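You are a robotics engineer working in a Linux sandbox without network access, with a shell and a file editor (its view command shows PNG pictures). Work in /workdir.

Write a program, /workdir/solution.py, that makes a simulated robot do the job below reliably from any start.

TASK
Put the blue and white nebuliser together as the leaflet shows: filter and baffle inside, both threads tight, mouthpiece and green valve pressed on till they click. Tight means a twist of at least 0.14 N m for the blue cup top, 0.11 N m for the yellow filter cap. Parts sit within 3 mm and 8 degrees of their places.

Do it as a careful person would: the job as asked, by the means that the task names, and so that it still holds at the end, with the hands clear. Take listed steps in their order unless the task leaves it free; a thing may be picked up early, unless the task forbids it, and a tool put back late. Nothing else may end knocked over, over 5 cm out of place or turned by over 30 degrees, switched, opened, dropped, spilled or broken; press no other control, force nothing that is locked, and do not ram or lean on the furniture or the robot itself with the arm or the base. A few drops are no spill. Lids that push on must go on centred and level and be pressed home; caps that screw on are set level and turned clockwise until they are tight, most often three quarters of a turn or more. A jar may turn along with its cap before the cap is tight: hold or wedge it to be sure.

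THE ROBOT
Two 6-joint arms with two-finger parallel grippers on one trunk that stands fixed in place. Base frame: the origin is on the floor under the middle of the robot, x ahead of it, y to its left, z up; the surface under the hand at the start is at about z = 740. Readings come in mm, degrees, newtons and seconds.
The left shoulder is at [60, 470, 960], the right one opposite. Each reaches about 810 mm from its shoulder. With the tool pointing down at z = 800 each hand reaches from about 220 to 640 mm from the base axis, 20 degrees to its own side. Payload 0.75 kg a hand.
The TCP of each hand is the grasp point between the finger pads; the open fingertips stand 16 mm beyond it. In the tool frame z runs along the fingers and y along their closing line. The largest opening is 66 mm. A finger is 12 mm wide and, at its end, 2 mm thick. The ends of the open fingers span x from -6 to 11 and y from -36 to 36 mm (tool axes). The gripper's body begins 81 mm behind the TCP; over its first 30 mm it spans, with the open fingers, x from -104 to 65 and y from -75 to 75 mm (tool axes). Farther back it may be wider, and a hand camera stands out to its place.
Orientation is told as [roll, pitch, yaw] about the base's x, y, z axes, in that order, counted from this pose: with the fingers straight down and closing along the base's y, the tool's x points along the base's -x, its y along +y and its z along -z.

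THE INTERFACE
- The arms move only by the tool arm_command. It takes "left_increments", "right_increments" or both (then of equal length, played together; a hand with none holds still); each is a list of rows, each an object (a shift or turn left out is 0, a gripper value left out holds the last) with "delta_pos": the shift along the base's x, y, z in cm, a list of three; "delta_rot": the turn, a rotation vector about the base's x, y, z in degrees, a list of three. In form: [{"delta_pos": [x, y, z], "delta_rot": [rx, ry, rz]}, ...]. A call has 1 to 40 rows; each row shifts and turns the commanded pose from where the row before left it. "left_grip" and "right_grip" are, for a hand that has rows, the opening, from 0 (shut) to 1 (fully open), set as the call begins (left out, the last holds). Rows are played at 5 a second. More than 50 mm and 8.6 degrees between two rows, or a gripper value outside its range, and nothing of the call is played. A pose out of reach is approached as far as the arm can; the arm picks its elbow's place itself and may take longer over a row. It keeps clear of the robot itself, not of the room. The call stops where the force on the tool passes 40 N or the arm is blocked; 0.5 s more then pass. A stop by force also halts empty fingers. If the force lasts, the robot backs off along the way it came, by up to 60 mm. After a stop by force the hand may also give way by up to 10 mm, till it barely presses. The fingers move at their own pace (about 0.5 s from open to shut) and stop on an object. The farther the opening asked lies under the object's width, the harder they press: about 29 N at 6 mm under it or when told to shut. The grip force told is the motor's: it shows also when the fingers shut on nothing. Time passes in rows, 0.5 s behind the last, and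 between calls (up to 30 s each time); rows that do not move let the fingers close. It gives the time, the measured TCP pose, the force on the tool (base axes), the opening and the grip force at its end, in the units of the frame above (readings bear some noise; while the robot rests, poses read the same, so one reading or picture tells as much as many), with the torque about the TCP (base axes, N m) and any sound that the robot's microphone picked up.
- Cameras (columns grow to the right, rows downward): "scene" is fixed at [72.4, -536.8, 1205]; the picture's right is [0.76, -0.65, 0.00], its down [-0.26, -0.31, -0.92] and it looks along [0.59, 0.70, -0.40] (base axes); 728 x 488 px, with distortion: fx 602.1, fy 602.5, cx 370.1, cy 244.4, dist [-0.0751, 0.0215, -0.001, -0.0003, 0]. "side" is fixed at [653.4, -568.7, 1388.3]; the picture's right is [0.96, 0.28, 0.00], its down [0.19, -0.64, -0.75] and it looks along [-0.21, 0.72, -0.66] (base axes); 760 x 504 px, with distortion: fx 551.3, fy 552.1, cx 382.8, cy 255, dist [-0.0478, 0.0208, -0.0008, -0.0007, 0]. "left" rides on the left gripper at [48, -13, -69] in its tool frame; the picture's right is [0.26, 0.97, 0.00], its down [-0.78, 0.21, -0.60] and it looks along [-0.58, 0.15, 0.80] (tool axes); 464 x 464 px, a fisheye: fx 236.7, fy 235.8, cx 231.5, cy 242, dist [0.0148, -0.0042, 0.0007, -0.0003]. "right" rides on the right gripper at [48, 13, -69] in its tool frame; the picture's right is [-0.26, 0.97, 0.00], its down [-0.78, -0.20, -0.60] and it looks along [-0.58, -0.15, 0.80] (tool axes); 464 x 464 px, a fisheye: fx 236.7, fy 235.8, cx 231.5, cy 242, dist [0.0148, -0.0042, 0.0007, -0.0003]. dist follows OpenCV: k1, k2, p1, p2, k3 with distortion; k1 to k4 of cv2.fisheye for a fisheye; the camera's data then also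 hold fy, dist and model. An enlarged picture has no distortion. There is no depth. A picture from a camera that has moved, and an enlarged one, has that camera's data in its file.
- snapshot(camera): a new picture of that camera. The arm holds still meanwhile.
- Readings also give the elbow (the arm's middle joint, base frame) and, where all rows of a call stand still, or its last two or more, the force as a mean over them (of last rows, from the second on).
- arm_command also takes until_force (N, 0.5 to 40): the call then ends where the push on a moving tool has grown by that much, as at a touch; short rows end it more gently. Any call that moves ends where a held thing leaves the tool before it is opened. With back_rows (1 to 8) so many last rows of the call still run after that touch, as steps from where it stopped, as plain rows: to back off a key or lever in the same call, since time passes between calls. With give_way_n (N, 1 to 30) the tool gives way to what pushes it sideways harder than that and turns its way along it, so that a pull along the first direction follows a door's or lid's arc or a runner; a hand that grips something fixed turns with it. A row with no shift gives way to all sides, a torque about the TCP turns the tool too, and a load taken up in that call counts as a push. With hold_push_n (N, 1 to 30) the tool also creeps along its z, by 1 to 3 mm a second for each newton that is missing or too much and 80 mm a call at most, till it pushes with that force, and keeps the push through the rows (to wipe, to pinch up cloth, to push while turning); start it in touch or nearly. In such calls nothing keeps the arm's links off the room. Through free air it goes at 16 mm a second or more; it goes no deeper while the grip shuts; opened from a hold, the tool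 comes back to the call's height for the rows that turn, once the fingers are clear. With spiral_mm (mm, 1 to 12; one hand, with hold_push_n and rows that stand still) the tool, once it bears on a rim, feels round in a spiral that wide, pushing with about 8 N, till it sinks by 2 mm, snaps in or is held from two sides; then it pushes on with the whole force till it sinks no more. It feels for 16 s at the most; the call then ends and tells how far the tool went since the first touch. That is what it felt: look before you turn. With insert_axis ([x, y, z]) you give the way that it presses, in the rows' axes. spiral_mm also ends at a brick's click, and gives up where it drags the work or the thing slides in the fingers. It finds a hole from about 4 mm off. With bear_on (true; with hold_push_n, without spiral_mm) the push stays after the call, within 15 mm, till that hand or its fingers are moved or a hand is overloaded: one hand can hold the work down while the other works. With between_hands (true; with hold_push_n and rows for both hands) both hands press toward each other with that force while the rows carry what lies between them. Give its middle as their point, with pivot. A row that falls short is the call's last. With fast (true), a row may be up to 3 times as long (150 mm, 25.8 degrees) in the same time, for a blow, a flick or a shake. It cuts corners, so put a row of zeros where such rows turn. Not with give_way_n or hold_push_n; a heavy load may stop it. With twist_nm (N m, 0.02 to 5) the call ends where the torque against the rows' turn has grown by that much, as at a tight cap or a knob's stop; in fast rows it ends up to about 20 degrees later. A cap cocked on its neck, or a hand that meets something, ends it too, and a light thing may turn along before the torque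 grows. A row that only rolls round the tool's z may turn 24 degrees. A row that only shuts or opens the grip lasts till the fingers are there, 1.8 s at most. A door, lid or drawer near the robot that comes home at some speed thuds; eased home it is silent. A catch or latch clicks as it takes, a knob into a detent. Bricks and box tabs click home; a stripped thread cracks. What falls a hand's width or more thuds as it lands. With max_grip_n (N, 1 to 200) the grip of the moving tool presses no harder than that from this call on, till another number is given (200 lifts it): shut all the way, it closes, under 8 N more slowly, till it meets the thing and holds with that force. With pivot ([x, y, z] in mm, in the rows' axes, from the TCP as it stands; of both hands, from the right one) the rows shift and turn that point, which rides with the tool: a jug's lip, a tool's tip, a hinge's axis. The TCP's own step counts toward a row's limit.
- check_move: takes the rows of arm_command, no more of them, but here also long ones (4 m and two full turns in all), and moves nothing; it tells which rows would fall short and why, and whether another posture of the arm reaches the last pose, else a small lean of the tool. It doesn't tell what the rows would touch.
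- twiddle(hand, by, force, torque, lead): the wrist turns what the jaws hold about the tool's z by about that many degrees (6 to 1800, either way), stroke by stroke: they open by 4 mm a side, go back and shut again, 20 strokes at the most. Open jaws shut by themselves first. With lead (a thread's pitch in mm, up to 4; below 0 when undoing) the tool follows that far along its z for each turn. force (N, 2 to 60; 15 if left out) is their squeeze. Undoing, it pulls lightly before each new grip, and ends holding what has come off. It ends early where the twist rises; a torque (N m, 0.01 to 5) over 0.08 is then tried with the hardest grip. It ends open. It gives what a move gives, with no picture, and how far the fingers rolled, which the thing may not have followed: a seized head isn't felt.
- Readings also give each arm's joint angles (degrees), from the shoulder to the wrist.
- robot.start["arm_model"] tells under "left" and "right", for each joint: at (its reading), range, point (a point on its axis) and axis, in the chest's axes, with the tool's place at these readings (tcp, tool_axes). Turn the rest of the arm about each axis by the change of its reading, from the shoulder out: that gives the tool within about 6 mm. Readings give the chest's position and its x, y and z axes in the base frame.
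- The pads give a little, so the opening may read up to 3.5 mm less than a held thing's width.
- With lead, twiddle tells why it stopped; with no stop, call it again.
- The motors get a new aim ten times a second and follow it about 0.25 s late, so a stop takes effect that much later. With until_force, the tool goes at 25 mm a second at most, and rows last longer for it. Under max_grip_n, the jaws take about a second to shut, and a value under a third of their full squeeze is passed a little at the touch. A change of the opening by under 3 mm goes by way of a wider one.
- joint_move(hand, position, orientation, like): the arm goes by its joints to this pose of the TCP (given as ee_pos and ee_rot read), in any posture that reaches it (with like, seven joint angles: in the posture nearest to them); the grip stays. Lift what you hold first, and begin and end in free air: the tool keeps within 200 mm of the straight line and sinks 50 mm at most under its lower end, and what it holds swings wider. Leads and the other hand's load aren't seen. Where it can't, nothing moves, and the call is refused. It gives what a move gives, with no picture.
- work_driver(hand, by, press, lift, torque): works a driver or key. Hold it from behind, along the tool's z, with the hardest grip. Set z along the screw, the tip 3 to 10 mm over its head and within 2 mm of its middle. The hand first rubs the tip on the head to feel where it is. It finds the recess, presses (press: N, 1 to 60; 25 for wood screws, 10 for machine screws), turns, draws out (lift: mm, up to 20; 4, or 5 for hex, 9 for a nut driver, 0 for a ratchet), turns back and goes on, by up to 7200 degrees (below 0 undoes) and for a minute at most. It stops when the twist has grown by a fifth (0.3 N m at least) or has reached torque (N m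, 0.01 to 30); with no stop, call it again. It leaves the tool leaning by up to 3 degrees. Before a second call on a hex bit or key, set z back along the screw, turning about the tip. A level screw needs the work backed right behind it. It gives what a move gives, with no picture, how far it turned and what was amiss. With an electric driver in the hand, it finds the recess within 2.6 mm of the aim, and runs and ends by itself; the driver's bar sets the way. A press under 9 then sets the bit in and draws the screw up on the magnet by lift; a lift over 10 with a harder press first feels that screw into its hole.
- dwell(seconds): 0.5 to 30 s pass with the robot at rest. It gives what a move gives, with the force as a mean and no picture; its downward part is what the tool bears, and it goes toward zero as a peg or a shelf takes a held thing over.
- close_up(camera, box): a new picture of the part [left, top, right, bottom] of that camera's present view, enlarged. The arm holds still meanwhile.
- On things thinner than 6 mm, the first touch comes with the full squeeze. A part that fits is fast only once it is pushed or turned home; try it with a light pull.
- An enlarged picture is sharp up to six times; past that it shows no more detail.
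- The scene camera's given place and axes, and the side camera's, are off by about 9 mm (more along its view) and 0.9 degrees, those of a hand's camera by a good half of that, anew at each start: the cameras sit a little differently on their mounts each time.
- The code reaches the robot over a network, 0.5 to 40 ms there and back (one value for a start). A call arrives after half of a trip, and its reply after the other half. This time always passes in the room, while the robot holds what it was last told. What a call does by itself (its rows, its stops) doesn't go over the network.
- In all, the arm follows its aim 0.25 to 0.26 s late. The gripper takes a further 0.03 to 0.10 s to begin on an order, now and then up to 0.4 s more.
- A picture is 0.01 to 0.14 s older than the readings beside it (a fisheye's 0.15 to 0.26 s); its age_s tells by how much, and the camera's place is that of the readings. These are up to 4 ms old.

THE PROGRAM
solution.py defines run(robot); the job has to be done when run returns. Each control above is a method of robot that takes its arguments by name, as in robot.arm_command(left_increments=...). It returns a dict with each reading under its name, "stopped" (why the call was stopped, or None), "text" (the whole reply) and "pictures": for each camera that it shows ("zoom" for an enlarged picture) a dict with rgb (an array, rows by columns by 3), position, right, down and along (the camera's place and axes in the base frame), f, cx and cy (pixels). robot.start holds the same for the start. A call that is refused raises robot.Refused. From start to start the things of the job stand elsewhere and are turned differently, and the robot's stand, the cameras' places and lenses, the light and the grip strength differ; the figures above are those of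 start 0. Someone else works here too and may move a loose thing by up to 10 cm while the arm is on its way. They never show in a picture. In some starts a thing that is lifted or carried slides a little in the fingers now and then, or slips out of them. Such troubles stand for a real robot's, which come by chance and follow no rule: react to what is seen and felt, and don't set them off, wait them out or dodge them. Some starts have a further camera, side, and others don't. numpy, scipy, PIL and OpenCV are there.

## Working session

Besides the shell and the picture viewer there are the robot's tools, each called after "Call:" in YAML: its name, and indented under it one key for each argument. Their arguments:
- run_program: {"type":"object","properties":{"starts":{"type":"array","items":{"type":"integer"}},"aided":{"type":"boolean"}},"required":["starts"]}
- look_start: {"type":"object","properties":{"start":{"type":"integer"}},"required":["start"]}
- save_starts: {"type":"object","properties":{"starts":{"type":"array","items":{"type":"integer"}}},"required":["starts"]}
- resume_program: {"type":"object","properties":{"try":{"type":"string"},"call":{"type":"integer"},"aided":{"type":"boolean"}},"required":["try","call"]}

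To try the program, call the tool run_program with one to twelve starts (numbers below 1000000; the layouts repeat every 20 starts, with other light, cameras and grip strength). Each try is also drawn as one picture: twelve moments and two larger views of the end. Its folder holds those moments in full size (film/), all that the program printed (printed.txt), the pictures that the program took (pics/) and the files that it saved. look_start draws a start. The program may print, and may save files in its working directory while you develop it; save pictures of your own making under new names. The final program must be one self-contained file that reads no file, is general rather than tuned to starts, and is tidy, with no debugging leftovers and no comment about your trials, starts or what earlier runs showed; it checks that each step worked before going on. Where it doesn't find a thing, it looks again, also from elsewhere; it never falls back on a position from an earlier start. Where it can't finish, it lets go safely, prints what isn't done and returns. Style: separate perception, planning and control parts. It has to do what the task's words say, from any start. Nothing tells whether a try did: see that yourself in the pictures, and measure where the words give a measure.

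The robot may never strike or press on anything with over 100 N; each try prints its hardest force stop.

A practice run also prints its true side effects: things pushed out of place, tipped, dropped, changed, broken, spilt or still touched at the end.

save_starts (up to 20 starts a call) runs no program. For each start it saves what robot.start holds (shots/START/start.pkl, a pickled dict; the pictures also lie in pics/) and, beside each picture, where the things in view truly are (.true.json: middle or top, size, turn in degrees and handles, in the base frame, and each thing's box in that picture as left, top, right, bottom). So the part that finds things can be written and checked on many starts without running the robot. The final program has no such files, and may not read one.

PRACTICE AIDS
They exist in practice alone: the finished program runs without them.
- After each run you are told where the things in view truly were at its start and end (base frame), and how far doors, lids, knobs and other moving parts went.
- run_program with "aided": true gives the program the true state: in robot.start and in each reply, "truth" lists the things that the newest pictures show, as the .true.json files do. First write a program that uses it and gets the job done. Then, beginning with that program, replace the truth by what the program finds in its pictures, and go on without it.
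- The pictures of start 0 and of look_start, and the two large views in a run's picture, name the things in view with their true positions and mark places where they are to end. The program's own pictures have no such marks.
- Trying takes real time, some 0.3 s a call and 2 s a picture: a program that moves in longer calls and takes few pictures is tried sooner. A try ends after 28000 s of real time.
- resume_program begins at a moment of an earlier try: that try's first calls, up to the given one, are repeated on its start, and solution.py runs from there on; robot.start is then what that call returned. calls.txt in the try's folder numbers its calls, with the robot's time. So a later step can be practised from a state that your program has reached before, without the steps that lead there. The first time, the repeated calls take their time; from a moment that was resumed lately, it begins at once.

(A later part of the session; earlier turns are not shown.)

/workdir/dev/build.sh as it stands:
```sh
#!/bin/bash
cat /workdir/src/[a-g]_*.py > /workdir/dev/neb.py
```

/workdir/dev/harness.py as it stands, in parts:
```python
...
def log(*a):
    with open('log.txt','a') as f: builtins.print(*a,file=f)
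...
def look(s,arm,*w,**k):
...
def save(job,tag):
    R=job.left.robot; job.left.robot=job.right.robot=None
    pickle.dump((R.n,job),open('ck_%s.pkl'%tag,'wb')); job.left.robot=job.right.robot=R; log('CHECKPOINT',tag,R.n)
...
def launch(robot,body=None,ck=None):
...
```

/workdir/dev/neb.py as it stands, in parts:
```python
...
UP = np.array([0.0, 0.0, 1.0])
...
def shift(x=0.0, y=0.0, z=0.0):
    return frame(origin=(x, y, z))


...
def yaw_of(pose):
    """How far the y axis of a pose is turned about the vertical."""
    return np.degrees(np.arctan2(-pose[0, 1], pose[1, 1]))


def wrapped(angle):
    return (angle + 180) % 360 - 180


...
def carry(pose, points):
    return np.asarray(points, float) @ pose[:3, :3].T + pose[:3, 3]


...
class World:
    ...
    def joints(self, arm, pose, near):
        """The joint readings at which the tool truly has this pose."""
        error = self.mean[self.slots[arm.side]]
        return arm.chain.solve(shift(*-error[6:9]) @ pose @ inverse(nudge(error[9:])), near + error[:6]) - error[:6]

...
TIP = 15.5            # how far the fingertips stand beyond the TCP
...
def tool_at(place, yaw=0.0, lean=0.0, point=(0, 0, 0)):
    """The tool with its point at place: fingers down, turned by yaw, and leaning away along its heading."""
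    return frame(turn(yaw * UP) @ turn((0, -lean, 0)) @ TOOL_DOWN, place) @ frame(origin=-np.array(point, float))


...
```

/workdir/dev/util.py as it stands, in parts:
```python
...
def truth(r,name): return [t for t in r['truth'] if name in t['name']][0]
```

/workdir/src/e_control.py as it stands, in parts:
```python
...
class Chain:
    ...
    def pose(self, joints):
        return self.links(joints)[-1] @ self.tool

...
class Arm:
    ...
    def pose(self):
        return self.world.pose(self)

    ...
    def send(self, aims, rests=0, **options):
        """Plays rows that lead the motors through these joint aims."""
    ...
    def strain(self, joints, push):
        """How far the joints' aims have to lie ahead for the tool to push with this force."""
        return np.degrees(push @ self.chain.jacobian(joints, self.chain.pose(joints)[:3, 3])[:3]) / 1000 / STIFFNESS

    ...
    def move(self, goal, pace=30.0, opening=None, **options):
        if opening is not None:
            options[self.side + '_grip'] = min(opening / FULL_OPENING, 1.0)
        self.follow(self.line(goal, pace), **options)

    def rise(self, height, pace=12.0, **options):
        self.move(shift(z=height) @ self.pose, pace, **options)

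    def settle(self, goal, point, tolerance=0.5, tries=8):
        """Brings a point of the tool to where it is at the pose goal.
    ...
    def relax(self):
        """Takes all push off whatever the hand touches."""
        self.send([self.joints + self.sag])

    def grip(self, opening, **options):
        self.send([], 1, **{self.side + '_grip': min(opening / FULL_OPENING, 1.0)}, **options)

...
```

```bash
cd /workdir && cat src/d_world.py src/e_control.py
```

```text
# ======================================================================================================
# Perception: where the hands and the things are
# ======================================================================================================

# Standard deviations. An arm: six joint offsets, a shift of its base, and what is left at one posture.
ARM_DOUBT = (1.0, 0.7, 0.7, 2.5, 2.5, 2.5, 3, 3, 3, 0, 0, 0, 0, 0, 0)
ARM_DRIFT = (0.02, 0.02, 0.02, 0.05, 0.05, 0.05, 0.15, 0.15, 0.15, 0.5, 0.5, 0.5, 0.15, 0.15, 0.15)
THING_DRIFT = (0.3, 0.3, 0, 0, 0, 0.15)
SUNK = {'filter': 15, 'cup': 24, 'baffle': 38}   # what lies lower than this is hidden once the part is mounted
GOOD_SCORE = {'compressor': 0.6, 'cup': 0.3, 'mouthpiece': 0.4, 'filter': 0.45}


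class World:
    """One Gaussian estimate of the errors of both arms and the poses of all things.

    A thing stands on its own (parent None), is mounted on another thing, or is held by an arm.
    """

    def __init__(self, sides):
        self.slots, size = {}, 0
        for name in (*sides, *SHAPES):
            self.slots[name] = slice(size, size + (len(ARM_DOUBT) if name in sides else 6))
            size = self.slots[name].stop
        self.mean, self.covariance = np.zeros(size), np.zeros((size, size))
        self.parent, self.base = {}, {}
        for side in sides:
            self.loosen(side, ARM_DOUBT)

    def loosen(self, name, doubt):
        self.covariance[self.slots[name], self.slots[name]] += np.diag(np.square(doubt))

    def clear(self, slots):
        self.mean[slots] = self.covariance[slots] = self.covariance[:, slots] = 0

    def put(self, name, pose, doubt, parent=None):
        self.parent[name] = parent
        self.base[name] = inverse(self.pose(parent)) @ pose
        self.clear(self.slots[name])
        self.loosen(name, doubt)

    def stand(self, name, pose):
        """Notes that a thing stands upright somewhere about pose, on the table or in a tray."""
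        floor, doubt = (TABLE, 0) if name == 'compressor' else (TABLE + TRAY_FLOOR, 1.5)
        self.put(name, upright((*pose[:2, 3], floor), yaw_of(pose)), (40, 40, doubt, 0, 0, 15))

    def forget(self, name):
        self.parent.pop(name, None)
        self.clear(self.slots[name])

    def hand(self, arm, joints, estimate=None):
        """The true pose of the tool at these joint readings."""
        error = (self.mean if estimate is None else estimate)[self.slots[arm.side]]
        return shift(*error[6:9]) @ arm.chain.pose(joints + error[:6]) @ nudge(error[9:])

    def joints(self, arm, pose, near):
        """The joint readings at which the tool truly has this pose."""
        error = self.mean[self.slots[arm.side]]
        return arm.chain.solve(shift(*-error[6:9]) @ pose @ inverse(nudge(error[9:])), near + error[:6]) - error[:6]

    def pose(self, thing, estimate=None):
        if thing is None:
            return np.eye(4)
        if isinstance(thing, Arm):
            return self.hand(thing, thing.joints, estimate)
        change = (self.mean if estimate is None else estimate)[self.slots[thing]]
        return self.pose(self.parent[thing], estimate) @ self.base[thing] @ nudge(change)

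    def root(self, name):
        while isinstance(self.parent[name], str):
            name = self.parent[name]
        return name

    def family(self, name):
        return [other for other in self.parent if self.root(other) == name]


class Sight:
    """What one picture from a hand camera tells about the world."""

    def __init__(self, world, arm, view):
        self.world, self.arm, self.view = world, arm, view
        self.free = view.free.copy()
        for shape, pose in finger_poses(arm.opening):
            self.free &= ~view.cover(shape, inverse(arm.mount) @ pose, 3)
        self.outlines = {}
        slots = world.slots[arm.side]
        world.clear(slice(slots.stop - 6, slots.stop))
        world.loosen(arm.side, ARM_DRIFT)
        for name, parent in world.parent.items():
            if parent is None:
                world.loosen(name, THING_DRIFT)

    def camera(self, estimate=None):
        return self.world.pose(self.arm, estimate) @ self.arm.mount

    def unhidden(self, name):
        """The pixels in which a thing can show: those that no finger and no thing in front of it covers."""
        world, mask, camera = self.world, self.free.copy(), self.camera()

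        def rank(thing):
            root = world.root(thing)
            level = world.pose(thing)[2, 3] if root != thing else 0
            return world.parent[root] is self.arm, -np.linalg.norm(gap(camera, world.pose(root))[:2]), level

        for other in world.parent:
            if other != name and rank(other) > rank(name):
                mask &= ~self.view.cover(SHAPES[other], inverse(camera) @ world.pose(other))
        return mask

    def trial(self, names, farthest=30):
        """Fits these things without taking the result over."""
        world = self.world
        outlines = {name: Outline(self.view, SHAPES[name], self.unhidden(name), farthest,
                                  SUNK.get(name, -1) if isinstance(world.parent[name], str) else -np.inf)
                    for name in names}

        def place(estimate):
            to_camera = inverse(self.camera(estimate))
            return [to_camera @ world.pose(name, estimate) for name in names]

        return outlines, *align(list(outlines.values()), place, world.mean, world.covariance)

    @staticmethod
    def good(name, outline):
        return outline.shown > 0.15 and outline.score > GOOD_SCORE.get(name, 0.55)

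    def fit(self, names, farthest=30):
        """Takes over the fit of those things that show where they are expected; returns their names."""
        names = [name for name in names if name in self.world.parent]
        while names:
            outlines, mean, covariance = self.trial(names, farthest)
            self.outlines.update(outlines)
            kept = [name for name in names if self.good(name, outlines[name])]
            if kept == names:
                self.world.mean, self.world.covariance = mean, covariance
                break
            names = kept
        return names

    def seek(self, name, centre, radius):
        """Looks for a loose thing anywhere within radius of centre; tells whether it is there."""
        world, camera = self.world, self.camera()
        before = world.mean.copy(), world.covariance.copy(), dict(world.parent), dict(world.base)
        anchor = SOCKET_AT if name == 'compressor' else np.zeros(3)
        shape, floor = ROUND[name], TABLE if name == 'compressor' else TABLE + TRAY_FLOOR
        if name == 'compressor' and world.parent.get('cap') == name:
            shape, anchor = ROUND['cap'], (inverse(world.pose(name)) @ world.pose('cap'))[:3, 3]
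        best, best_merit = None, 0
        for place in scan(self.view, self.free, camera, shape, np.r_[centre[:2], floor + anchor[2]], radius):
            pose = upright(place)
            if SHAPES[name] is not ROUND[name]:
                pose = sweep(self.view, self.free, camera, SHAPES[name], place, anchor)
            world.stand(name, pose)
            outline = self.trial([name], 8)[0][name]
            merit = outline.score * np.sqrt(outline.shown)
            if self.good(name, outline) and outline.shown > 0.4 and merit > best_merit:
                best, best_merit = pose, merit
        world.mean, world.covariance, world.parent, world.base = before
        if best is None:
            return False
        world.stand(name, best)
        return bool(self.fit([name], 8))


# ======================================================================================================
# Control
# ======================================================================================================

MOVING_JOINTS = [0, 1, 3, 4, 5, 6]
PLAY = np.array([0.13, 0.88, 0.3, 0.2, 0.25, 0.2])      # how far each joint trails its aim through friction
SAG = np.array([0, -0.85, -1.0, 0, 0.35, 0])            # how far its aim lies off under the arm's weight
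RUN_UP = np.array([0.4, 0.5, 0.6, 0, -1.1, 0])          # a short way down, on which each of these joints slides
STIFFNESS = np.array([4.0, 4.7, 4.0, 1.7, 1.7, 1.7])    # N m a degree
FULL_OPENING = 66.0


class Chain:
    """The kinematics of one arm."""

    def __init__(self, model, chest):
        self.zero = np.array(model['at'])[MOVING_JOINTS]
        self.limits = np.array(model['range'])[MOVING_JOINTS]
        self.points = carry(chest, model['point'])[MOVING_JOINTS]
        self.axes = unit(np.array(model['axis'])[MOVING_JOINTS] @ chest[:3, :3].T)
        self.tool = chest @ frame_of_axes(model['tool_axes'], model['tcp'])

    def links(self, joints):
        links = [np.eye(4)]
        for point, axis, angle in zip(self.points, self.axes, joints - self.zero):
            rotation = turn(axis * angle)
            links.append(links[-1] @ frame(rotation, point - rotation @ point))
        return links

    def pose(self, joints):
        return self.links(joints)[-1] @ self.tool

    def jacobian(self, joints, point):
        """How a point that rides with the tool shifts and turns for a degree of each joint."""
        links = self.links(joints)
        axes = np.array([link[:3, :3] @ axis for link, axis in zip(links, self.axes)])
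        points = np.array([carry(link, on_axis) for link, on_axis in zip(links, self.points)])
        return np.vstack([np.radians(np.cross(axes, point - points).T), axes.T])

    def nearest(self, goal, near):
        joints = np.array(near, float)
        for _ in range(40):
            pose = self.pose(joints)
            jacobian = self.jacobian(joints, pose[:3, 3])
            step = np.linalg.solve(jacobian.T @ jacobian + 1e-4 * np.eye(6), jacobian.T @ gap(pose, goal))
            joints += step * min(1, 12 / (abs(step).max() + 1e-9))
            if abs(step).max() < 1e-3:
                break
        return joints

    def solve(self, goal, near):
        joints = self.nearest(goal, near)
        inside = (joints > self.limits[:, 0] + 1) & (joints < self.limits[:, 1] - 1)
        if abs(gap(self.pose(joints), goal)).max() > 0.2 or not inside.all():
            raise Trouble('a pose is out of reach')
        return joints


class Arm:
    """Moves one hand to true poses, making up for the friction of its joints."""

    def __init__(self, robot, side, world):
        self.robot, self.side, self.world = robot, side, world
        self.sign = 1 if side == 'left' else -1
        start = robot.start
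        self.chain = Chain(start['arm_model'][side], frame_of_axes(start['chest axes'], start['chest position']))
        self.note(start)
        self.sag = SAG.copy()
        self.lose_aim()
        picture = start['pictures'][side]
        camera = frame_of_axes([picture[axis] for axis in ('right', 'down', 'along')], picture['position'])
        self.mount = inverse(self.chain.pose(self.joints)) @ camera

    def note(self, reply):
        side = self.side
        rotation = Rotation.from_euler('xyz', reply[side + '_ee_rot'], degrees=True).as_matrix() @ TOOL_DOWN
        self.joints = self.chain.nearest(frame(rotation, reply[side + '_ee_pos']),
                                         np.array(reply[side + '_joint angles'])[MOVING_JOINTS])
        self.opening = reply[side + '_gripper_width']
        self.force = np.array(reply[side + '_wrist_force'])
        self.torque = np.array(reply[side + '_torque'])
        self.reply = reply

    @property
    def pose(self):
        return self.world.pose(self)

    def lose_aim(self):
        """Notes that the robot has set the motors' aim by itself."""
        self.aim, self.aim_known = self.joints + self.sag, False

    def renew_aim(self):
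        """In free air, gives the motors an aim that is known exactly."""
        self.aim = self.joints + self.sag
        pose = self.chain.pose(self.aim)
        angles = Rotation.from_matrix(pose[:3, :3] @ TOOL_DOWN).as_euler('xyz', degrees=True)
        self.note(self.robot.joint_move(hand=self.side, position=pose[:3, 3].tolist(), orientation=angles.tolist(),
                                        like=np.insert(self.aim, 2, 0).tolist()))
        self.aim_known = True

    def send(self, aims, rests=0, **options):
        """Plays rows that lead the motors through these joint aims."""
        rows = []
        for aim in aims:
            step = self.chain.jacobian(aim, self.chain.pose(aim)[:3, 3]) @ (aim - self.aim)
            count = int(max(np.linalg.norm(step[:3]) / 44, np.linalg.norm(step[3:]) / 8)) + 1
            poses = [self.chain.pose(joints) for joints in np.linspace(self.aim, aim, count + 1)]
            rows += [{'delta_pos': (step[:3] / 10).tolist(), 'delta_rot': step[3:].tolist()}
                     for step in map(gap, poses, poses[1:])]
            self.aim = aim
        rows += rests * [{}]
        for first in range(0, len(rows), 40):
            self.note(self.robot.arm_command(**{self.side + '_increments': rows[first:first + 40]}, **options))
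            if self.reply['stopped']:
                self.lose_aim()
                raise Trouble(f'the {self.side} hand was stopped: {self.reply["stopped"]}')

    def follow(self, path, push=None, rests=0, learning=1.0, **options):
        """Goes through these joint readings. With push, the hand may be in touch and presses with that force."""
        previous, run, aims = self.joints, np.zeros(6), []
        force = np.zeros(3) if push is None else push
        lead = np.clip(self.aim - self.sag - previous, -PLAY, PLAY)
        moving = abs(np.array(path) - previous).max(0) > 0.12
        for joints in path:
            step = joints - previous
            before, lead = lead, np.where(moving & (abs(step) > 0.01), np.sign(step) * PLAY, lead)
            run = np.where(run * step < 0, step, run + step)
            if (abs(lead - before) > 0.8 * PLAY).any() and not force.any():
                aims.append(previous + self.sag + lead)
            aims.append(joints + self.sag + lead + self.strain(joints, force))
            previous = joints
        self.send(aims, rests, **options)
        if push is None:
            self.sag += learning * (abs(run) > 0.35) * (self.aim - self.joints - lead - self.sag)

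    def strain(self, joints, push):
        """How far the joints' aims have to lie ahead for the tool to push with this force."""
        return np.degrees(push @ self.chain.jacobian(joints, self.chain.pose(joints)[:3, 3])[:3]) / 1000 / STIFFNESS

    def line(self, goal, pace):
        """Joint readings along a straight way to goal, slowing toward the end."""
        start = self.pose
        step = gap(start, goal)
        length = max(np.linalg.norm(step[:3]), np.linalg.norm(step[3:]) * pace / 6.5)
        strides = [min(2.0, pace)]
        while sum(strides) < length:
            strides.append(min(2.2 * strides[-1], pace))
        path = [self.joints]
        for share in np.cumsum(strides[::-1]) / sum(strides):
            path.append(self.world.joints(self, between(start, goal, share), path[-1]))
        return path[1:]

    def move(self, goal, pace=30.0, opening=None, **options):
        if opening is not None:
            options[self.side + '_grip'] = min(opening / FULL_OPENING, 1.0)
        self.follow(self.line(goal, pace), **options)

    def rise(self, height, pace=12.0, **options):
        self.move(shift(z=height) @ self.pose, pace, **options)

    def settle(self, goal, point, tolerance=0.5, tries=8):
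        """Brings a point of the tool to where it is at the pose goal.

        The joints stick and slip on small steps, so every try backs off and takes the same short run-up.
        """
        place, used = carry(goal, point), RUN_UP != 0
        for _ in range(tries):
            pose = self.pose
            here = carry(pose, point)
            jacobian = self.chain.jacobian(self.joints, here)
            wanted = self.joints.copy()
            wanted[used] += np.linalg.solve(np.vstack([jacobian[:3], jacobian[3:, 4] @ jacobian[3:]])[:, used],
                                            np.r_[place - here, jacobian[3:, 4] @ gap(pose, goal)[3:]])
            self.follow([wanted - share * RUN_UP for share in (1, 0.65, 0.3, 0.08, 0)], learning=0.6)
            miss = place - carry(self.pose, point)
            log('         settle miss', miss, 'turn', gap(self.pose, goal)[3:])
            if np.linalg.norm(miss * (1, 1, 0.5)) < tolerance:
                break

    def sink(self, depth, push=0.0, **options):
        """Goes straight down, where it may touch something; tells how far it got."""
        height = self.pose[2, 3]
        self.follow(self.line(shift(z=-depth) @ self.pose, 3.0), -push * UP, **options)
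        return height - self.pose[2, 3]

    def relax(self):
        """Takes all push off whatever the hand touches."""
        self.send([self.joints + self.sag])

    def grip(self, opening, **options):
        self.send([], 1, **{self.side + '_grip': min(opening / FULL_OPENING, 1.0)}, **options)

    def view(self):
        self.send([], 1)
        return View(self.robot.snapshot(camera=self.side)['pictures'][self.side])
```

```bash
cd /workdir && cat src/f_plan.py src/g_job.py
```

```text
# ======================================================================================================
# Planning
# ======================================================================================================

TIP = 15.5            # how far the fingertips stand beyond the TCP
HAND_LENGTH = 200.0   # from the wrist to the TCP
EASY_REACH = 578.0    # from the shoulder to the wrist
SOCKET_STATION = np.array([332.0, -42.0])   # where both hands reach the compressor with their fingers straight down


class Part(NamedTuple):
    side: str         # the hand that fits it
    width: float      # between the fingers
    grip: float       # height of the fingertips over its foot
    onto: str         # what it is fitted to
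    axis: np.ndarray  # where on that thing
    entry: float      # height of its foot there when it begins to go on
    seat: float       # and when it is home


PARTS = {
    'filter': Part('right', 16, 14, 'compressor', SOCKET_AT, 73, 62),
    'cap': Part('right', 32, 8, 'compressor', SOCKET_AT, 86, 62.3),
    'cup': Part('left', 41, 35, 'compressor', HOLDER_AT, 62, 43),
    'baffle': Part('left', 10, 39, 'cup', np.zeros(3), 62, 27),
    'top': Part('left', 45, 4, 'cup', np.zeros(3), 77, 52),
    'mouthpiece': Part('left', 26, 14, 'top', np.zeros(3), 40, 28),
    'valve': Part('left', 22, 4, 'mouthpiece', np.zeros(3), 43, 34),
}


def tallness(name):
    return max(z for _, z, _ in PROFILES[name][1])


def tool_at(place, yaw=0.0, lean=0.0, point=(0, 0, 0)):
    """The tool with its point at place: fingers down, turned by yaw, and leaning away along its heading."""
    return frame(turn(yaw * UP) @ turn((0, -lean, 0)) @ TOOL_DOWN, place) @ frame(origin=-np.array(point, float))


def heading(arm, place):
    way = place - arm.chain.points[1]
    return np.degrees(np.arctan2(way[1], way[0]))


def reaching(arm, place, point, yaw=None, spare=0.0):
    """The most upright pose in which the arm easily brings a point of its tool to place."""
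    for lean in range(0, 70, 2):
        pose = tool_at(place, heading(arm, place) if yaw is None else yaw, lean, point)
        if np.linalg.norm(carry(pose, (0, 0, -HAND_LENGTH)) + spare * UP - arm.chain.points[1]) < EASY_REACH:
            return pose
    raise Trouble(f'the {arm.side} hand cannot reach {np.round(place)}')


def parked(arm):
    return tool_at((270, 290 * arm.sign, 960))


# ======================================================================================================
# The job
# ======================================================================================================

HELD = (1.2, 0.4, 0.8, 1.2, 1.2, 1.0)
MOUNTED = (0.6, 0.6, 1.5, 1.5, 1.5, 3.0)


class Job:
    def __init__(self, robot):
        self.world = World(('left', 'right'))
        self.left, self.right = (Arm(robot, side, self.world) for side in ('left', 'right'))

    def look(self, arm, *wanted, radius=120):
        """Takes a picture and updates the world; seeks the wanted things if they are not where they were."""
        world = self.world
        sight = Sight(world, arm, arm.view())
        seen = sight.fit(list(world.parent))
        for name in wanted:
            if name not in seen:
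                known = name in world.parent
                centre = world.pose(name)[:3, 3] if known else carry(sight.camera(), (0, 0, 270))
                if sight.seek(name, centre, radius if known else 260):
                    seen.append(name)
        return seen

    def calibrate(self, arm):
        arm.renew_aim()
        arm.move(parked(arm), opening=30)
        views = [(arm.view(), arm.opening)]
        arm.grip(FULL_OPENING)
        views.append((arm.view(), arm.opening))
        arm.mount, score = fit_mount(views, arm.mount)

    def fetch_compressor(self):
        arm, world = self.right, self.world
        arm.move(tool_at((390, -70, 920)))
        self.look(arm, 'compressor')
        point = (4, 0, TIP)
        for height in (70, 30):
            socket = carry(world.pose('compressor'), SOCKET_AT + (DECK + 4.5) * UP)
            grasp = reaching(arm, socket, point, spare=60)
            arm.move(shift(z=height) @ grasp, opening=50)
            self.look(arm, 'compressor')
        socket = carry(world.pose('compressor'), SOCKET_AT + (DECK + 4.5) * UP)
        arm.move(reaching(arm, socket, point, spare=60), 8)
        arm.grip(0)
        hold, start = inverse(arm.pose) @ world.pose('compressor'), arm.pose
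        for place in ((400, socket[1]), SOCKET_STATION - (18, -8)):
            arm.move(shift(*(place - socket[:2])) @ start, 12, push=np.zeros(3))
        arm.relax()
        arm.grip(45)
        world.stand('compressor', arm.pose @ hold)
        arm.rise(40)
        arm.move(tool_at((320, -50, 890)), opening=66)
        self.look(arm, 'compressor')

    def pick(self, name):
        world, part = self.world, PARTS[name]
        arm = getattr(self, part.side)
        point = (1.5, 0, TIP)

        def grasp():
            pose = world.pose(name)
            yaw = wrapped(yaw_of(pose) + 90) if name == 'mouthpiece' else None
            return reaching(arm, carry(pose, part.grip * UP), point, yaw, 110 - part.grip)

        for clearance in (45, 8):
            arm.move(shift(z=tallness(name) + clearance - part.grip) @ grasp(), opening=min(part.width + 22, 66))
            self.look(arm, name)
        arm.move(shift(z=7) @ grasp(), 6)
        arm.settle(grasp(), point, 0.8)
        hold = inverse(arm.pose) @ world.pose(name)
        arm.grip(0)
        hold[1, 3] = 0
        world.put(name, arm.pose @ hold, HELD, arm)
        arm.rise(25, 5)
        self.look(arm)

    def seat(self, name, height):
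        """The pose of a part at this height over what it goes onto."""
        part = PARTS[name]
        pose = self.world.pose(part.onto) @ frame(origin=part.axis + height * UP)
        return pose

    def hover(self, name):
        world, part = self.world, PARTS[name]
        arm = getattr(self, part.side)

        def goal(height):
            hold = inverse(arm.pose) @ world.pose(name)
            place = self.seat(name, height)[:3, 3]
            if name == 'mouthpiece':
                yaw = yaw_of(world.pose('compressor'))
            else:
                yaw = -20 * arm.sign + yaw_of(world.pose(name)) - yaw_of(arm.pose)
            return upright(place, yaw) @ inverse(hold), hold[:3, 3]

        high = goal(part.entry + 25)[0]
        arm.move(shift(z=min(high[2, 3], 880) - arm.pose[2, 3]) @ between(arm.pose, high, 0.1))
        arm.move(shift(z=high[2, 3] - between(arm.pose, high, 0.4)[2, 3]) @ between(arm.pose, high, 0.4))
        arm.move(high)
        self.look(arm, 'compressor')
        arm.move(goal(part.entry + 8)[0], 6)
        self.look(arm, 'compressor')
        arm.settle(*goal(part.entry + 2.5))
        self.where(arm, name)

    def height(self, name):
        return (inverse(self.seat(name, 0)) @ self.world.pose(name))[2, 3]

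    def release(self, name):
        world, part = self.world, PARTS[name]
        arm = getattr(self, part.side)
        arm.relax()
        pose = world.pose(name)
        arm.grip(min(part.width + 16, FULL_OPENING))
        seat = self.seat(name, self.height(name))
        world.put(name, seat @ upright((0, 0, 0), yaw_of(pose) - yaw_of(seat)), MOUNTED, part.onto)
        arm.rise(tallness(name) - part.grip + 10, 6)
        self.look(arm)

    def where(self, arm, name, tag=''):
        rel = inverse(self.seat(name, 0)) @ self.world.pose(name)
        t = arm.robot.truth.get(name)
        log('      ', tag, name, rel[:3, 3], 'tilt', np.degrees(rel[:2, 2]), t and (t['centre'], t['foot_top_z'], t['yaw'], t.get('tilt')))


def run(robot):
    Job(robot).run()
```

```bash
cd /workdir && ls runs/022_start3 runs/022_start3/film runs/022_start3/ov; cat runs/022_start3/log.txt | cut -c1-250 | tail -50
```

```text
runs/022_start3:
calls.txt
film
film.png
log.pkl
log.txt
ov
pics
printed.txt
solution.py

runs/022_start3/film:
00_208s.png
01_208s.png
02_266s.png
03_266s.png
04_336s.png
05_336s.png
06_401s.png
07_401s.png
08_422s.png
09_422s.png
10_442s.png
11_442s.png

runs/022_start3/ov:
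178.jpg
  #161 422.0 l 1 [349.2, 45.2, 857.6] [-0.9, 0.1, 58.7] F [-0.2, 1.1, 3.6] T [0.06, -0.03, -0.01] w 43.5 32.8 {'left_grip': 0.0} 
[-0.8 -0.6  0. ]
  #162 423.3 l 4 [348.8, 45.4, 857.5] [-1.0, 0.0, 52.9] F [0.0, 0.6, 10.3] T [-0.14, -0.16, 0.04] w 43.5 33.3  
              2 d [-0.3  0.2 -0.1] twist 0.04 top 80.0 cup -112.0 rel -168.0 [838.0, 878.0] 0 [336.0, 13.0, 776.0] -99.0
  #163 424.7 l 4 [348.4, 45.3, 857.4] [-0.9, 0.0, 47.6] F [1.3, 0.2, 13.6] T [-0.03, -0.1, 0.07] w 43.5 32.8  
              3 d [-0.7  0.2 -0.2] twist 0.07 top 74.0 cup -117.0 rel -169.0 [838.0, 878.0] 0 [336.0, 13.0, 776.0] -99.0
  #164 426.1 l 4 [347.8, 44.9, 857.3] [-0.9, 0.1, 42.0] F [1.5, -0.2, 14.7] T [0.18, -0.11, 0.02] w 43.5 33.0  
              4 d [-1.2 -0.2 -0.3] twist 0.02 top 69.0 cup -123.0 rel -168.0 [838.0, 878.0] 0 [336.0, 13.0, 776.0] -99.0
  #165 427.4 l 4 [347.7, 44.9, 857.3] [-0.9, 0.2, 36.5] F [2.6, -0.2, 13.8] T [0.11, -0.13, 0.04] w 43.5 32.9  
              4 d [-1.2 -0.2 -0.3] twist 0.04 top 63.0 cup -127.0 rel -170.0 [838.0, 878.0] 0 [336.0, 13.0, 776.0] -99.0
  #166 428.7 l 4 [347.7, 45.0, 857.3] [-0.9, 0.2, 31.0] F [2.7, 0.5, 14.8] T [0.19, -0.09, 0.06] w 43.5 33.5  
              5 d [-1.1 -0.1 -0.3] twist 0.06 top 58.0 cup -132.0 rel -170.0 [838.0, 878.0] 0 [336.0, 13.0, 776.0] -99.0
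  #167 430.1 l 4 [347.6, 45.0, 857.3] [-0.9, 0.1, 25.7] F [2.0, 0.9, 14.8] T [0.17, -0.12, 0.02] w 43.5 32.7  
              6 d [-1.2 -0.1 -0.3] twist 0.02 top 52.0 cup -137.0 rel -171.0 [838.0, 878.0] 0 [336.0, 13.0, 776.0] -99.0
  #168 431.4 l 4 [347.5, 45.1, 857.3] [-0.9, 0.0, 20.5] F [2.5, 1.9, 14.2] T [0.18, -0.14, 0.07] w 43.5 32.9  
              6 d [-1.2  0.  -0.3] twist 0.07 top 47.0 cup -141.0 rel -172.0 [838.0, 878.0] 1 [336.0, 13.0, 776.0] -99.0
  #169 432.8 l 4 [347.4, 45.3, 857.2] [-0.9, 0.0, 15.4] F [2.9, 2.0, 15.6] T [0.16, -0.14, 0.08] w 43.5 32.8  
              7 d [-1.2  0.2 -0.4] twist 0.08 top 42.0 cup -146.0 rel -172.0 [838.0, 878.0] 1 [336.0, 13.0, 776.0] -99.0
  #170 434.1 l 4 [346.8, 45.7, 857.2] [-1.1, 0.0, 10.4] F [2.6, 3.0, 14.6] T [0.2, -0.12, 0.08] w 43.5 33.1  
              8 d [-1.7  0.6 -0.4] twist 0.08 top 37.0 cup -151.0 rel -172.0 [837.0, 879.0] 1 [336.0, 13.0, 776.0] -99.0
  #171 435.5 l 4 [346.3, 46.0, 857.2] [-1.0, 0.0, 5.4] F [5.7, -0.1, 15.4] T [0.19, -0.07, 0.05] w 43.5 32.7  
              8 d [-2.2  0.9 -0.4] twist 0.05 top 32.0 cup -156.0 rel -172.0 [837.0, 879.0] 1 [336.0, 13.0, 776.0] -99.0
  #172 436.8 l 4 [346.4, 46.3, 857.1] [-1.1, 0.2, 0.4] F [4.6, 0.3, 15.5] T [0.24, -0.04, 0.12] w 43.5 33.2  
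              9 d [-2.   1.1 -0.5] twist 0.12 top 27.0 cup -161.0 rel -172.0 [837.0, 879.0] 2 [336.0, 13.0, 776.0] -99.0
  #173 438.2 l 4 [346.5, 46.7, 857.0] [-1.2, 0.3, -4.4] F [4.4, 2.9, 15.6] T [0.27, -0.09, 0.1] w 43.5 32.6  
              10 d [-1.8  1.5 -0.5] twist 0.11 top 22.0 cup -166.0 rel -172.0 [837.0, 879.0] 2 [336.0, 13.0, 776.0] -99.0
  #174 439.5 l 4 [346.3, 47.4, 857.3] [-1.4, 0.4, -9.7] F [4.8, 1.7, 16.2] T [0.42, -0.09, 0.09] w 43.5 33.1  
              10 d [-2.   2.1 -0.2] twist 0.10 top 16.0 cup -171.0 rel -173.0 [837.0, 879.0] 2 [336.0, 13.0, 776.0] -99.0
  #175 440.3 l 1 [346.3, 47.7, 857.7] [-1.4, 0.3, -9.7] F [2.6, -2.3, 4.4] T [0.14, 0.11, -0.02] w 43.5 33.2  
              relaxed d [-2.   2.4  0.2] twist -0.01 top 17.0 cup -171.0 rel -172.0 [838.0, 879.0] 2 [336.0, 13.0, 776.0] -99.0
  #176 441.0 l 1 [346.5, 47.6, 857.2] [-1.5, 0.2, -9.7] F [0.6, -2.7, -0.5] T [0.11, 0.05, -0.04] w 60.5 0.0 {'left_grip': 0.91} 
              open d [-1.8  2.3 -0.3] twist -0.04 top 16.0 cup -172.0 rel -172.0 [838.0, 878.0] 0 [336.0, 13.0, 776.0] -99.0
  #177 441.8 l 1 [346.4, 47.6, 857.2] [-1.5, 0.2, -9.7] F [1.2, -2.5, 0.1] T [0.05, 0.07, -0.04] w 60.5 0.3  
LOOK #178 left () 0.3s err [-0.   0.6 -0.2  0.6  0.5  1.2 -0.7 -0.6  4.4 -0.1  0.1 -0.1  0.2 -0.1  0. ]
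     +compressor sh 0.59 sc 0.91 [330.9  10.5 740. ] yaw -99.4  TRUE [336.  13. 740.] yaw -99.0 tilt 0
     +top        sh 1.00 sc 0.81 [345.4  46.4 837.7] yaw 8.3 in cup [ 0.4  0.4 51. ] tilt [0.6 0.7] TRUE [350.  49. 838.] yaw 16.0 tilt 0
     -cup        sh 0.19 sc 0.08 [345.   46.3 786.6] yaw 8.6 in compressor [-37.7   8.   46.6] tilt [0.5 0.1] TRUE [350.  49. 786.] yaw -172.0 tilt 0
```

View /workdir/runs/022_start3/film.png

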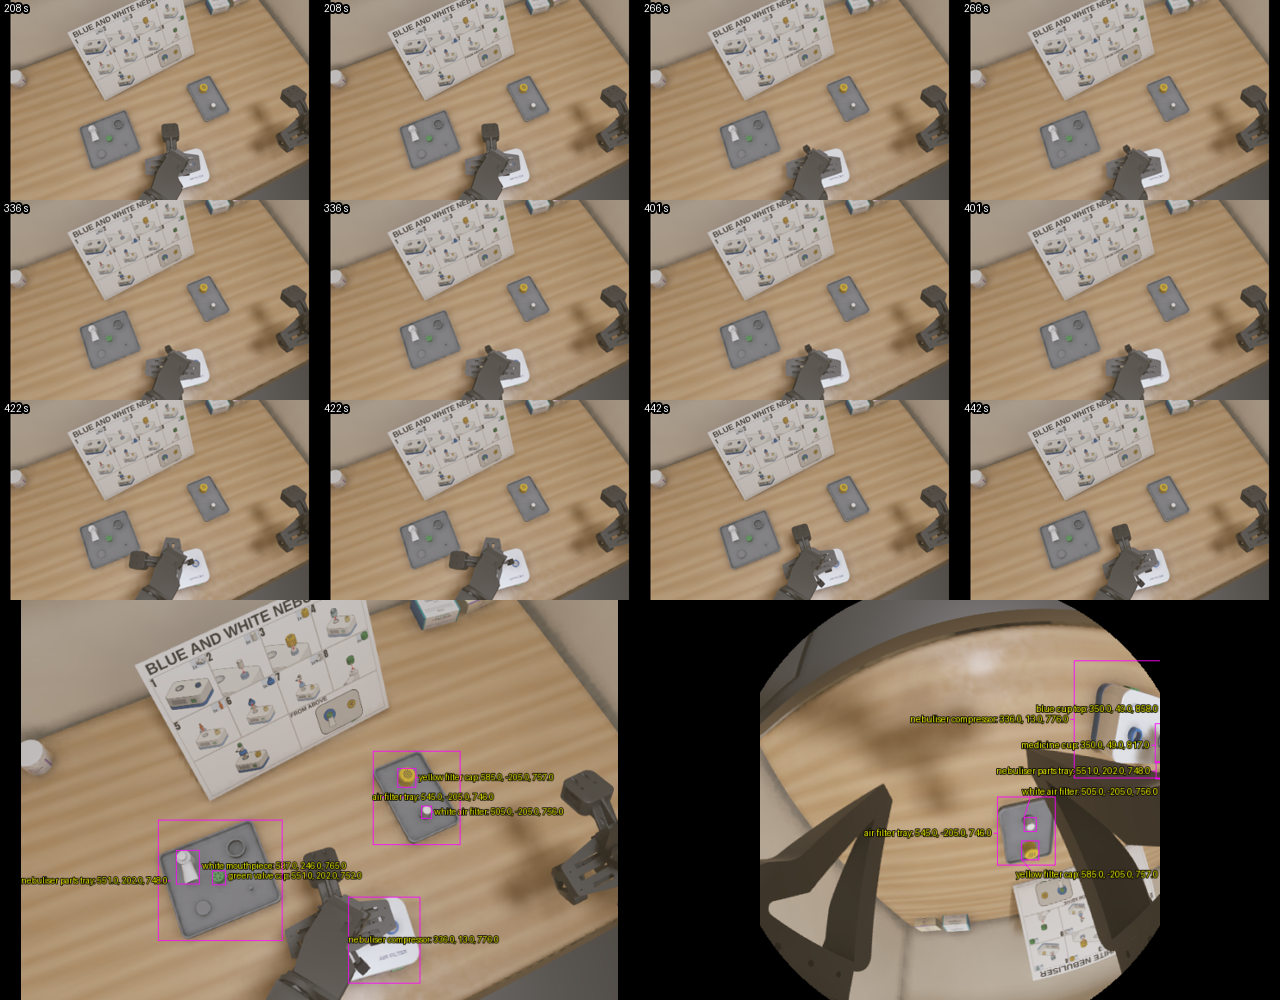

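```bash
cd /workdir && sh dev/build.sh && cat > solution.py <<'EOF'
import sys; sys.path.insert(0,'/workdir/dev')
from harness import *
def body(j):
    arm=j.left; R=arm.robot; W=j.world; e=-arm.sign*np.eye(6)[5]
    arm.grip(62); arm.rise(45); 
    top=W.pose('top'); cy=yaw_of(W.pose('compressor')); point=(1.5,0,TIP)
    g=tool_at(carry(top,4*UP),cy+30,0,point)
    arm.move(shift(z=45)@g); j.look(arm); g=tool_at(carry(W.pose('top'),4*UP),cy+30,0,point)
    arm.move(shift(z=7)@g,6); arm.settle(g,point,.8); save(j,'wedge')
    arm.grip(0); p0=arm.pose[:3,3]
    def st(t): log('             ',t,'d',arm.pose[:3,3]-p0,'twist %.2f'%(arm.torque@arm.pose[:3,2]*-1),'top',R.truth['top']['yaw'],'cup',R.truth['cup']['yaw'],'rel',wrapped(R.truth['top']['yaw']-R.truth['cup']['yaw']),R.truth['top']['foot_top_z'],R.truth['top']['tilt'],R.truth['compressor']['centre'],R.truth['compressor']['yaw'],R.truth['compressor']['tilt'])
    q=arm.joints.copy()
    for s in (4,7,10,12,14,16,18,20,22,24):
        way=-arm.pose[:3,0]*(1,1,0); aims=[]
        for k in range(3):
            q=q+2*e; aims.append(q+arm.sag+arm.strain(q,s*way-8*UP))
        arm.send(aims,2); st(s)
        if -arm.torque@arm.pose[:3,2]>.36: break
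    arm.send([q+arm.sag]); st('back'); arm.relax(); st('relaxed'); arm.grip(60); st('open'); j.look(arm)
def run(robot): launch(robot,body,'/workdir/runs/021_start3/ck_regrip.pkl')
EOF
```

```text
(no output)
```

Call:
resume_program:
  try: "021_start3"
  call: 164
  aided: true

```text
start 3: the program ran to its end; ended at 455 s after 23 calls; force stops 0; side effects: none; picture: runs/023_start3/film.png
truly, at the start (base frame, mm): nebuliser compressor middle [525.0, -7.0, 776.0], turned -87.0 degrees; white air filter middle [505.0, -205.0, 756.0], turned -90.0 degrees; medicine cup middle [591.0, 153.0, 775.0], turned -91.0 degrees; orange baffle middle [509.0, 155.0, 769.0], turned -91.0 degrees; yellow filter cap middle [585.0, -205.0, 757.0], turned -90.0 degrees; blue cup top middle [511.0, 248.0, 764.0], turned -91.0 degrees; white mouthpiece middle [588.0, 246.0, 765.0], turned -91.0 degrees; green valve cap middle [552.0, 202.0, 752.0], turned -91.0 degrees; air filter tray middle [545.0, -205.0, 746.0], turned -90.0 degrees; nebuliser parts tray middle [552.0, 202.0, 748.0], turned -91.0 degrees
truly, at the end (base frame, mm): nebuliser compressor middle [336.0, 13.0, 776.0], turned -99.0 degrees; white air filter middle [505.0, -205.0, 756.0], turned -90.0 degrees; medicine cup middle [350.0, 49.0, 817.0], turned -160.0 degrees; yellow filter cap middle [585.0, -205.0, 757.0], turned -90.0 degrees; blue cup top middle [350.0, 49.0, 858.0], turned 28.0 degrees; white mouthpiece middle [587.0, 246.0, 765.0], turned -91.0 degrees; green valve cap middle [551.0, 202.0, 752.0], turned -92.0 degrees; nebuliser parts tray middle [551.0, 202.0, 748.0], turned -92.0 degrees; air filter tray middle [545.0, -205.0, 746.0], turned -90.0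 degrees
```

```bash
cd /workdir && cut -c1-200 runs/023_start3/log.txt
```

```text
  #161 421.5 l 1 [348.5, 45.3, 856.8] [-0.9, 0.0, 58.9] F [0.9, -0.7, 0.6] T [0.09, 0.08, 0.01] w 62.1 0.1 {'left_grip': 0.94} 
  #162 423.4 l 7 [347.7, 45.4, 901.5] [-0.9, 0.1, 58.9] F [0.5, -0.8, -1.9] T [-0.07, -0.04, 0.0] w 62.1 0.1  
  #163 429.3 l 26 [349.3, 46.5, 903.9] [1.2, -0.9, -70.8] F [0.4, -0.1, -0.4] T [-0.06, -0.07, 0.02] w 62.1 0.1  
  #164 430.0 l 1 [349.3, 46.4, 904.1] [1.2, -0.9, -70.8] F [0.2, -0.5, -1.8] T [-0.03, -0.09, -0.01] w 62.1 0.0  
LOOK #165 left () 0.4s err [-0.   0.7 -0.2  0.7  0.5  1.2 -0.7 -0.6  4.7 -0.2 -0.4 -0.1  0.  -0.2 -0. ]
     +compressor sh 0.57 sc 0.91 [331.   10.7 740. ] yaw -99.5  TRUE [336.  13. 740.] yaw -99.0 tilt 0
     +top        sh 1.00 sc 0.81 [345.8  46.6 838. ] yaw 7.8 in cup [ 0.7  0.5 51.3] tilt [0.5 0.5] TRUE [351.  50. 838.] yaw 85.0 tilt 0
     +valve      sh 1.00 sc 0.90 [546.5 199.5 743.4] yaw -0.0  TRUE [551. 202. 744.] yaw -92.0 tilt 0
     -cup        sh 0.13 sc 0.44 [345.1  46.5 786.6] yaw 8.1 in compressor [-37.7   8.   46.6] tilt [0.6 0.1] TRUE [351.  50. 786.] yaw -108.0 tilt 0
  #166 432.8 l 9 [348.8, 44.7, 864.3] [0.8, -0.7, -70.8] F [1.0, 0.2, 1.5] T [0.05, 0.05, -0.01] w 62.1 0.1  
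  #167 434.8 l 7 [349.9, 46.2, 857.0] [0.7, -0.6, -70.6] F [0.4, -0.6, 1.2] T [0.06, 0.03, -0.01] w 62.1 0.0  
         settle miss [ 0.1 -0.4  0.5] turn [ 0.1 -0.2 -0.3]
CHECKPOINT wedge 167
  #168 436.2 l 1 [349.9, 46.1, 856.8] [0.7, -0.6, -70.6] F [-0.7, 0.1, 3.7] T [0.06, 0.0, 0.02] w 43.7 33.1 {'left_grip': 0.0} 
  #169 437.8 l 5 [349.7, 45.9, 856.8] [0.7, -0.5, -76.4] F [-1.2, 2.6, 2.7] T [0.0, -0.02, 0.01] w 43.7 32.8  
              4 d [-0.2 -0.2  0. ] twist 0.01 top 80.0 cup -113.0 rel -167.0 [838.0, 878.0] 0 [336.0, 13.0, 776.0] -99.0 0
  #170 439.3 l 5 [349.5, 45.3, 856.8] [0.7, -0.6, -82.2] F [-1.6, 3.3, 2.7] T [0.22, -0.01, -0.01] w 43.7 33.4  
              7 d [-0.5 -0.7  0. ] twist -0.01 top 74.0 cup -119.0 rel -167.0 [838.0, 878.0] 0 [336.0, 13.0, 776.0] -99.0 0
  #171 440.9 l 5 [349.9, 43.4, 857.2] [0.9, -1.0, -88.1] F [-1.6, 4.9, 4.6] T [0.1, -0.02, 0.01] w 43.7 32.8  
              10 d [-0.1 -2.6  0.4] twist 0.01 top 68.0 cup -125.0 rel -167.0 [837.0, 880.0] 2 [336.0, 13.0, 776.0] -99.0 0
  #172 442.4 l 5 [349.7, 42.0, 857.5] [1.0, -1.3, -93.9] F [-1.0, 4.7, 3.2] T [0.1, -0.06, 0.03] w 43.5 32.7  
              12 d [-0.3 -4.   0.7] twist 0.03 top 63.0 cup -130.0 rel -167.0 [837.0, 881.0] 4 [336.0, 13.0, 776.0] -99.0 0
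  #173 444.0 l 5 [348.3, 40.3, 857.9] [1.1, -1.4, -100.7] F [0.4, 4.6, 0.8] T [0.2, -0.04, -0.01] w 43.5 32.6  
              14 d [-1.7 -5.6  1.1] twist -0.01 top 57.0 cup -137.0 rel -166.0 [836.0, 882.0] 6 [336.0, 13.0, 776.0] -99.0 0
  #174 445.5 l 5 [347.6, 39.2, 857.9] [1.1, -1.5, -106.2] F [0.9, 5.2, 0.2] T [0.05, -0.09, -0.01] w 43.5 32.6  
              16 d [-2.4 -6.7  1.1] twist -0.01 top 51.0 cup -142.0 rel -167.0 [835.0, 883.0] 8 [336.0, 13.0, 776.0] -99.0 0
  #175 447.1 l 5 [346.5, 38.2, 857.9] [1.2, -1.5, -112.1] F [-0.8, 5.4, 0.9] T [0.02, -0.06, -0.01] w 43.5 33.5  
              18 d [-3.5 -7.6  1.1] twist -0.01 top 46.0 cup -147.0 rel -167.0 [835.0, 884.0] 9 [336.0, 13.0, 776.0] -99.0 0
  #176 448.6 l 5 [344.9, 36.2, 857.7] [1.5, -1.7, -118.1] F [1.0, 3.4, 5.4] T [0.18, 0.04, 0.02] w 43.5 31.9  
              20 d [-5.1 -9.6  0.9] twist 0.02 top 40.0 cup -152.0 rel -168.0 [833.0, 885.0] 12 [336.0, 13.0, 776.0] -99.0 0
  #177 450.2 l 5 [343.5, 36.6, 858.0] [1.3, -1.5, -124.2] F [1.5, 5.9, 2.5] T [-0.04, -0.11, 0.03] w 43.5 32.4  
              22 d [-6.5 -9.2  1.2] twist 0.03 top 34.0 cup -155.0 rel -171.0 [833.0, 885.0] 12 [336.0, 13.0, 776.0] -99.0 0
  #178 451.7 l 5 [342.2, 35.8, 857.6] [1.3, -1.8, -129.9] F [3.4, 4.1, 4.4] T [0.04, 0.0, 0.05] w 43.5 32.5  
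              24 d [-7.8 -9.9  0.8] twist 0.05 top 29.0 cup -159.0 rel -172.0 [833.0, 886.0] 14 [336.0, 13.0, 776.0] -99.0 0
  #179 452.4 l 1 [342.2, 37.8, 858.2] [1.4, -0.7, -131.1] F [0.6, -5.6, 2.7] T [-0.16, 0.08, 0.04] w 43.5 31.7  
              back d [-7.8 -7.9  1.4] twist 0.04 top 28.0 cup -159.0 rel -173.0 [834.0, 885.0] 12 [336.0, 13.0, 776.0] -99.0 0
  #180 453.3 l 1 [342.7, 38.7, 858.3] [1.3, -0.7, -131.2] F [0.8, -0.5, -0.9] T [-0.14, -0.04, -0.04] w 43.2 32.0  
              relaxed d [-7.3 -7.   1.5] twist -0.04 top 29.0 cup -159.0 rel -172.0 [835.0, 885.0] 11 [336.0, 13.0, 776.0] -99.0 0
  #181 454.2 l 1 [342.8, 38.5, 858.3] [1.3, -0.7, -131.2] F [1.7, -1.1, -1.0] T [0.09, 0.04, -0.01] w 60.2 0.1 {'left_grip': 0.91} 
              open d [-7.2 -7.2  1.5] twist -0.01 top 28.0 cup -160.0 rel -172.0 [838.0, 878.0] 0 [336.0, 13.0, 776.0] -99.0 0
  #182 455.0 l 1 [342.7, 38.5, 858.4] [1.3, -0.7, -131.2] F [1.7, -0.8, 0.7] T [0.06, 0.05, 0.0] w 60.2 0.0  
LOOK #183 left () 0.4s err [-0.   0.7 -0.2  0.8  0.5  1.2 -0.7 -0.6  4.6 -0.2 -0.2 -0.   0.  -0.4  0. ]
     +compressor sh 0.58 sc 0.91 [331.1  10.6 740. ] yaw -99.5  TRUE [336.  13. 740.] yaw -99.0 tilt 0
     +top        sh 1.00 sc 0.69 [345.8  46.5 838.1] yaw 7.8 in cup [ 0.5  0.5 51.4] tilt [0.4 0.4] TRUE [350.  49. 838.] yaw 28.0 tilt 0
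     -cup        sh 0.15 sc 0.74 [345.3  46.4 786.6] yaw 8.2 in compressor [-37.7   8.   46.6] tilt [0.6 0.1] TRUE [350.  49. 786.] yaw -160.0 tilt 0
```

```bash
cd /workdir && ls shots shots/* | head -60; ls start0/pics; ls runs/023_start3/film; cat dev/mont.py
```

```text
shots:
0
1
10
11
12
13
14
15
16
17
18
19
2
3
4
5
6
7
8
9

shots/0:
pics
start.pkl

shots/1:
pics
start.pkl

shots/10:
pics
start.pkl

shots/11:
pics
start.pkl

shots/12:
pics
start.pkl

shots/13:
pics
start.pkl

shots/14:
pics
start.pkl

shots/15:
pics
start.pkl

shots/16:
pics
start.pkl

shots/17:
pics
000_left.json
000_left.png
000_right.json
000_right.png
000_scene.json
000_scene.png
000_side.json
000_side.png
00_419s.png
01_419s.png
02_419s.png
03_441s.png
04_441s.png
05_441s.png
06_441s.png
07_441s.png
08_441s.png
09_455s.png
10_455s.png
11_455s.png
import sys
from PIL import Image, ImageDraw
out=sys.argv[1]; cols=int(sys.argv[2]); fs=sys.argv[3:]
ims=[Image.open(f).convert('RGB') for f in fs]
w=max(i.width for i in ims); h=max(i.height for i in ims)
W=Image.new('RGB',(w*cols,h*((len(ims)+cols-1)//cols)))
for j,i in enumerate(ims):
    ImageDraw.Draw(i).text((2,2),fs[j].split('/')[-1],fill=(255,0,0))
    W.paste(i,((j%cols)*w,(j//cols)*h))
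W.save(out)
```

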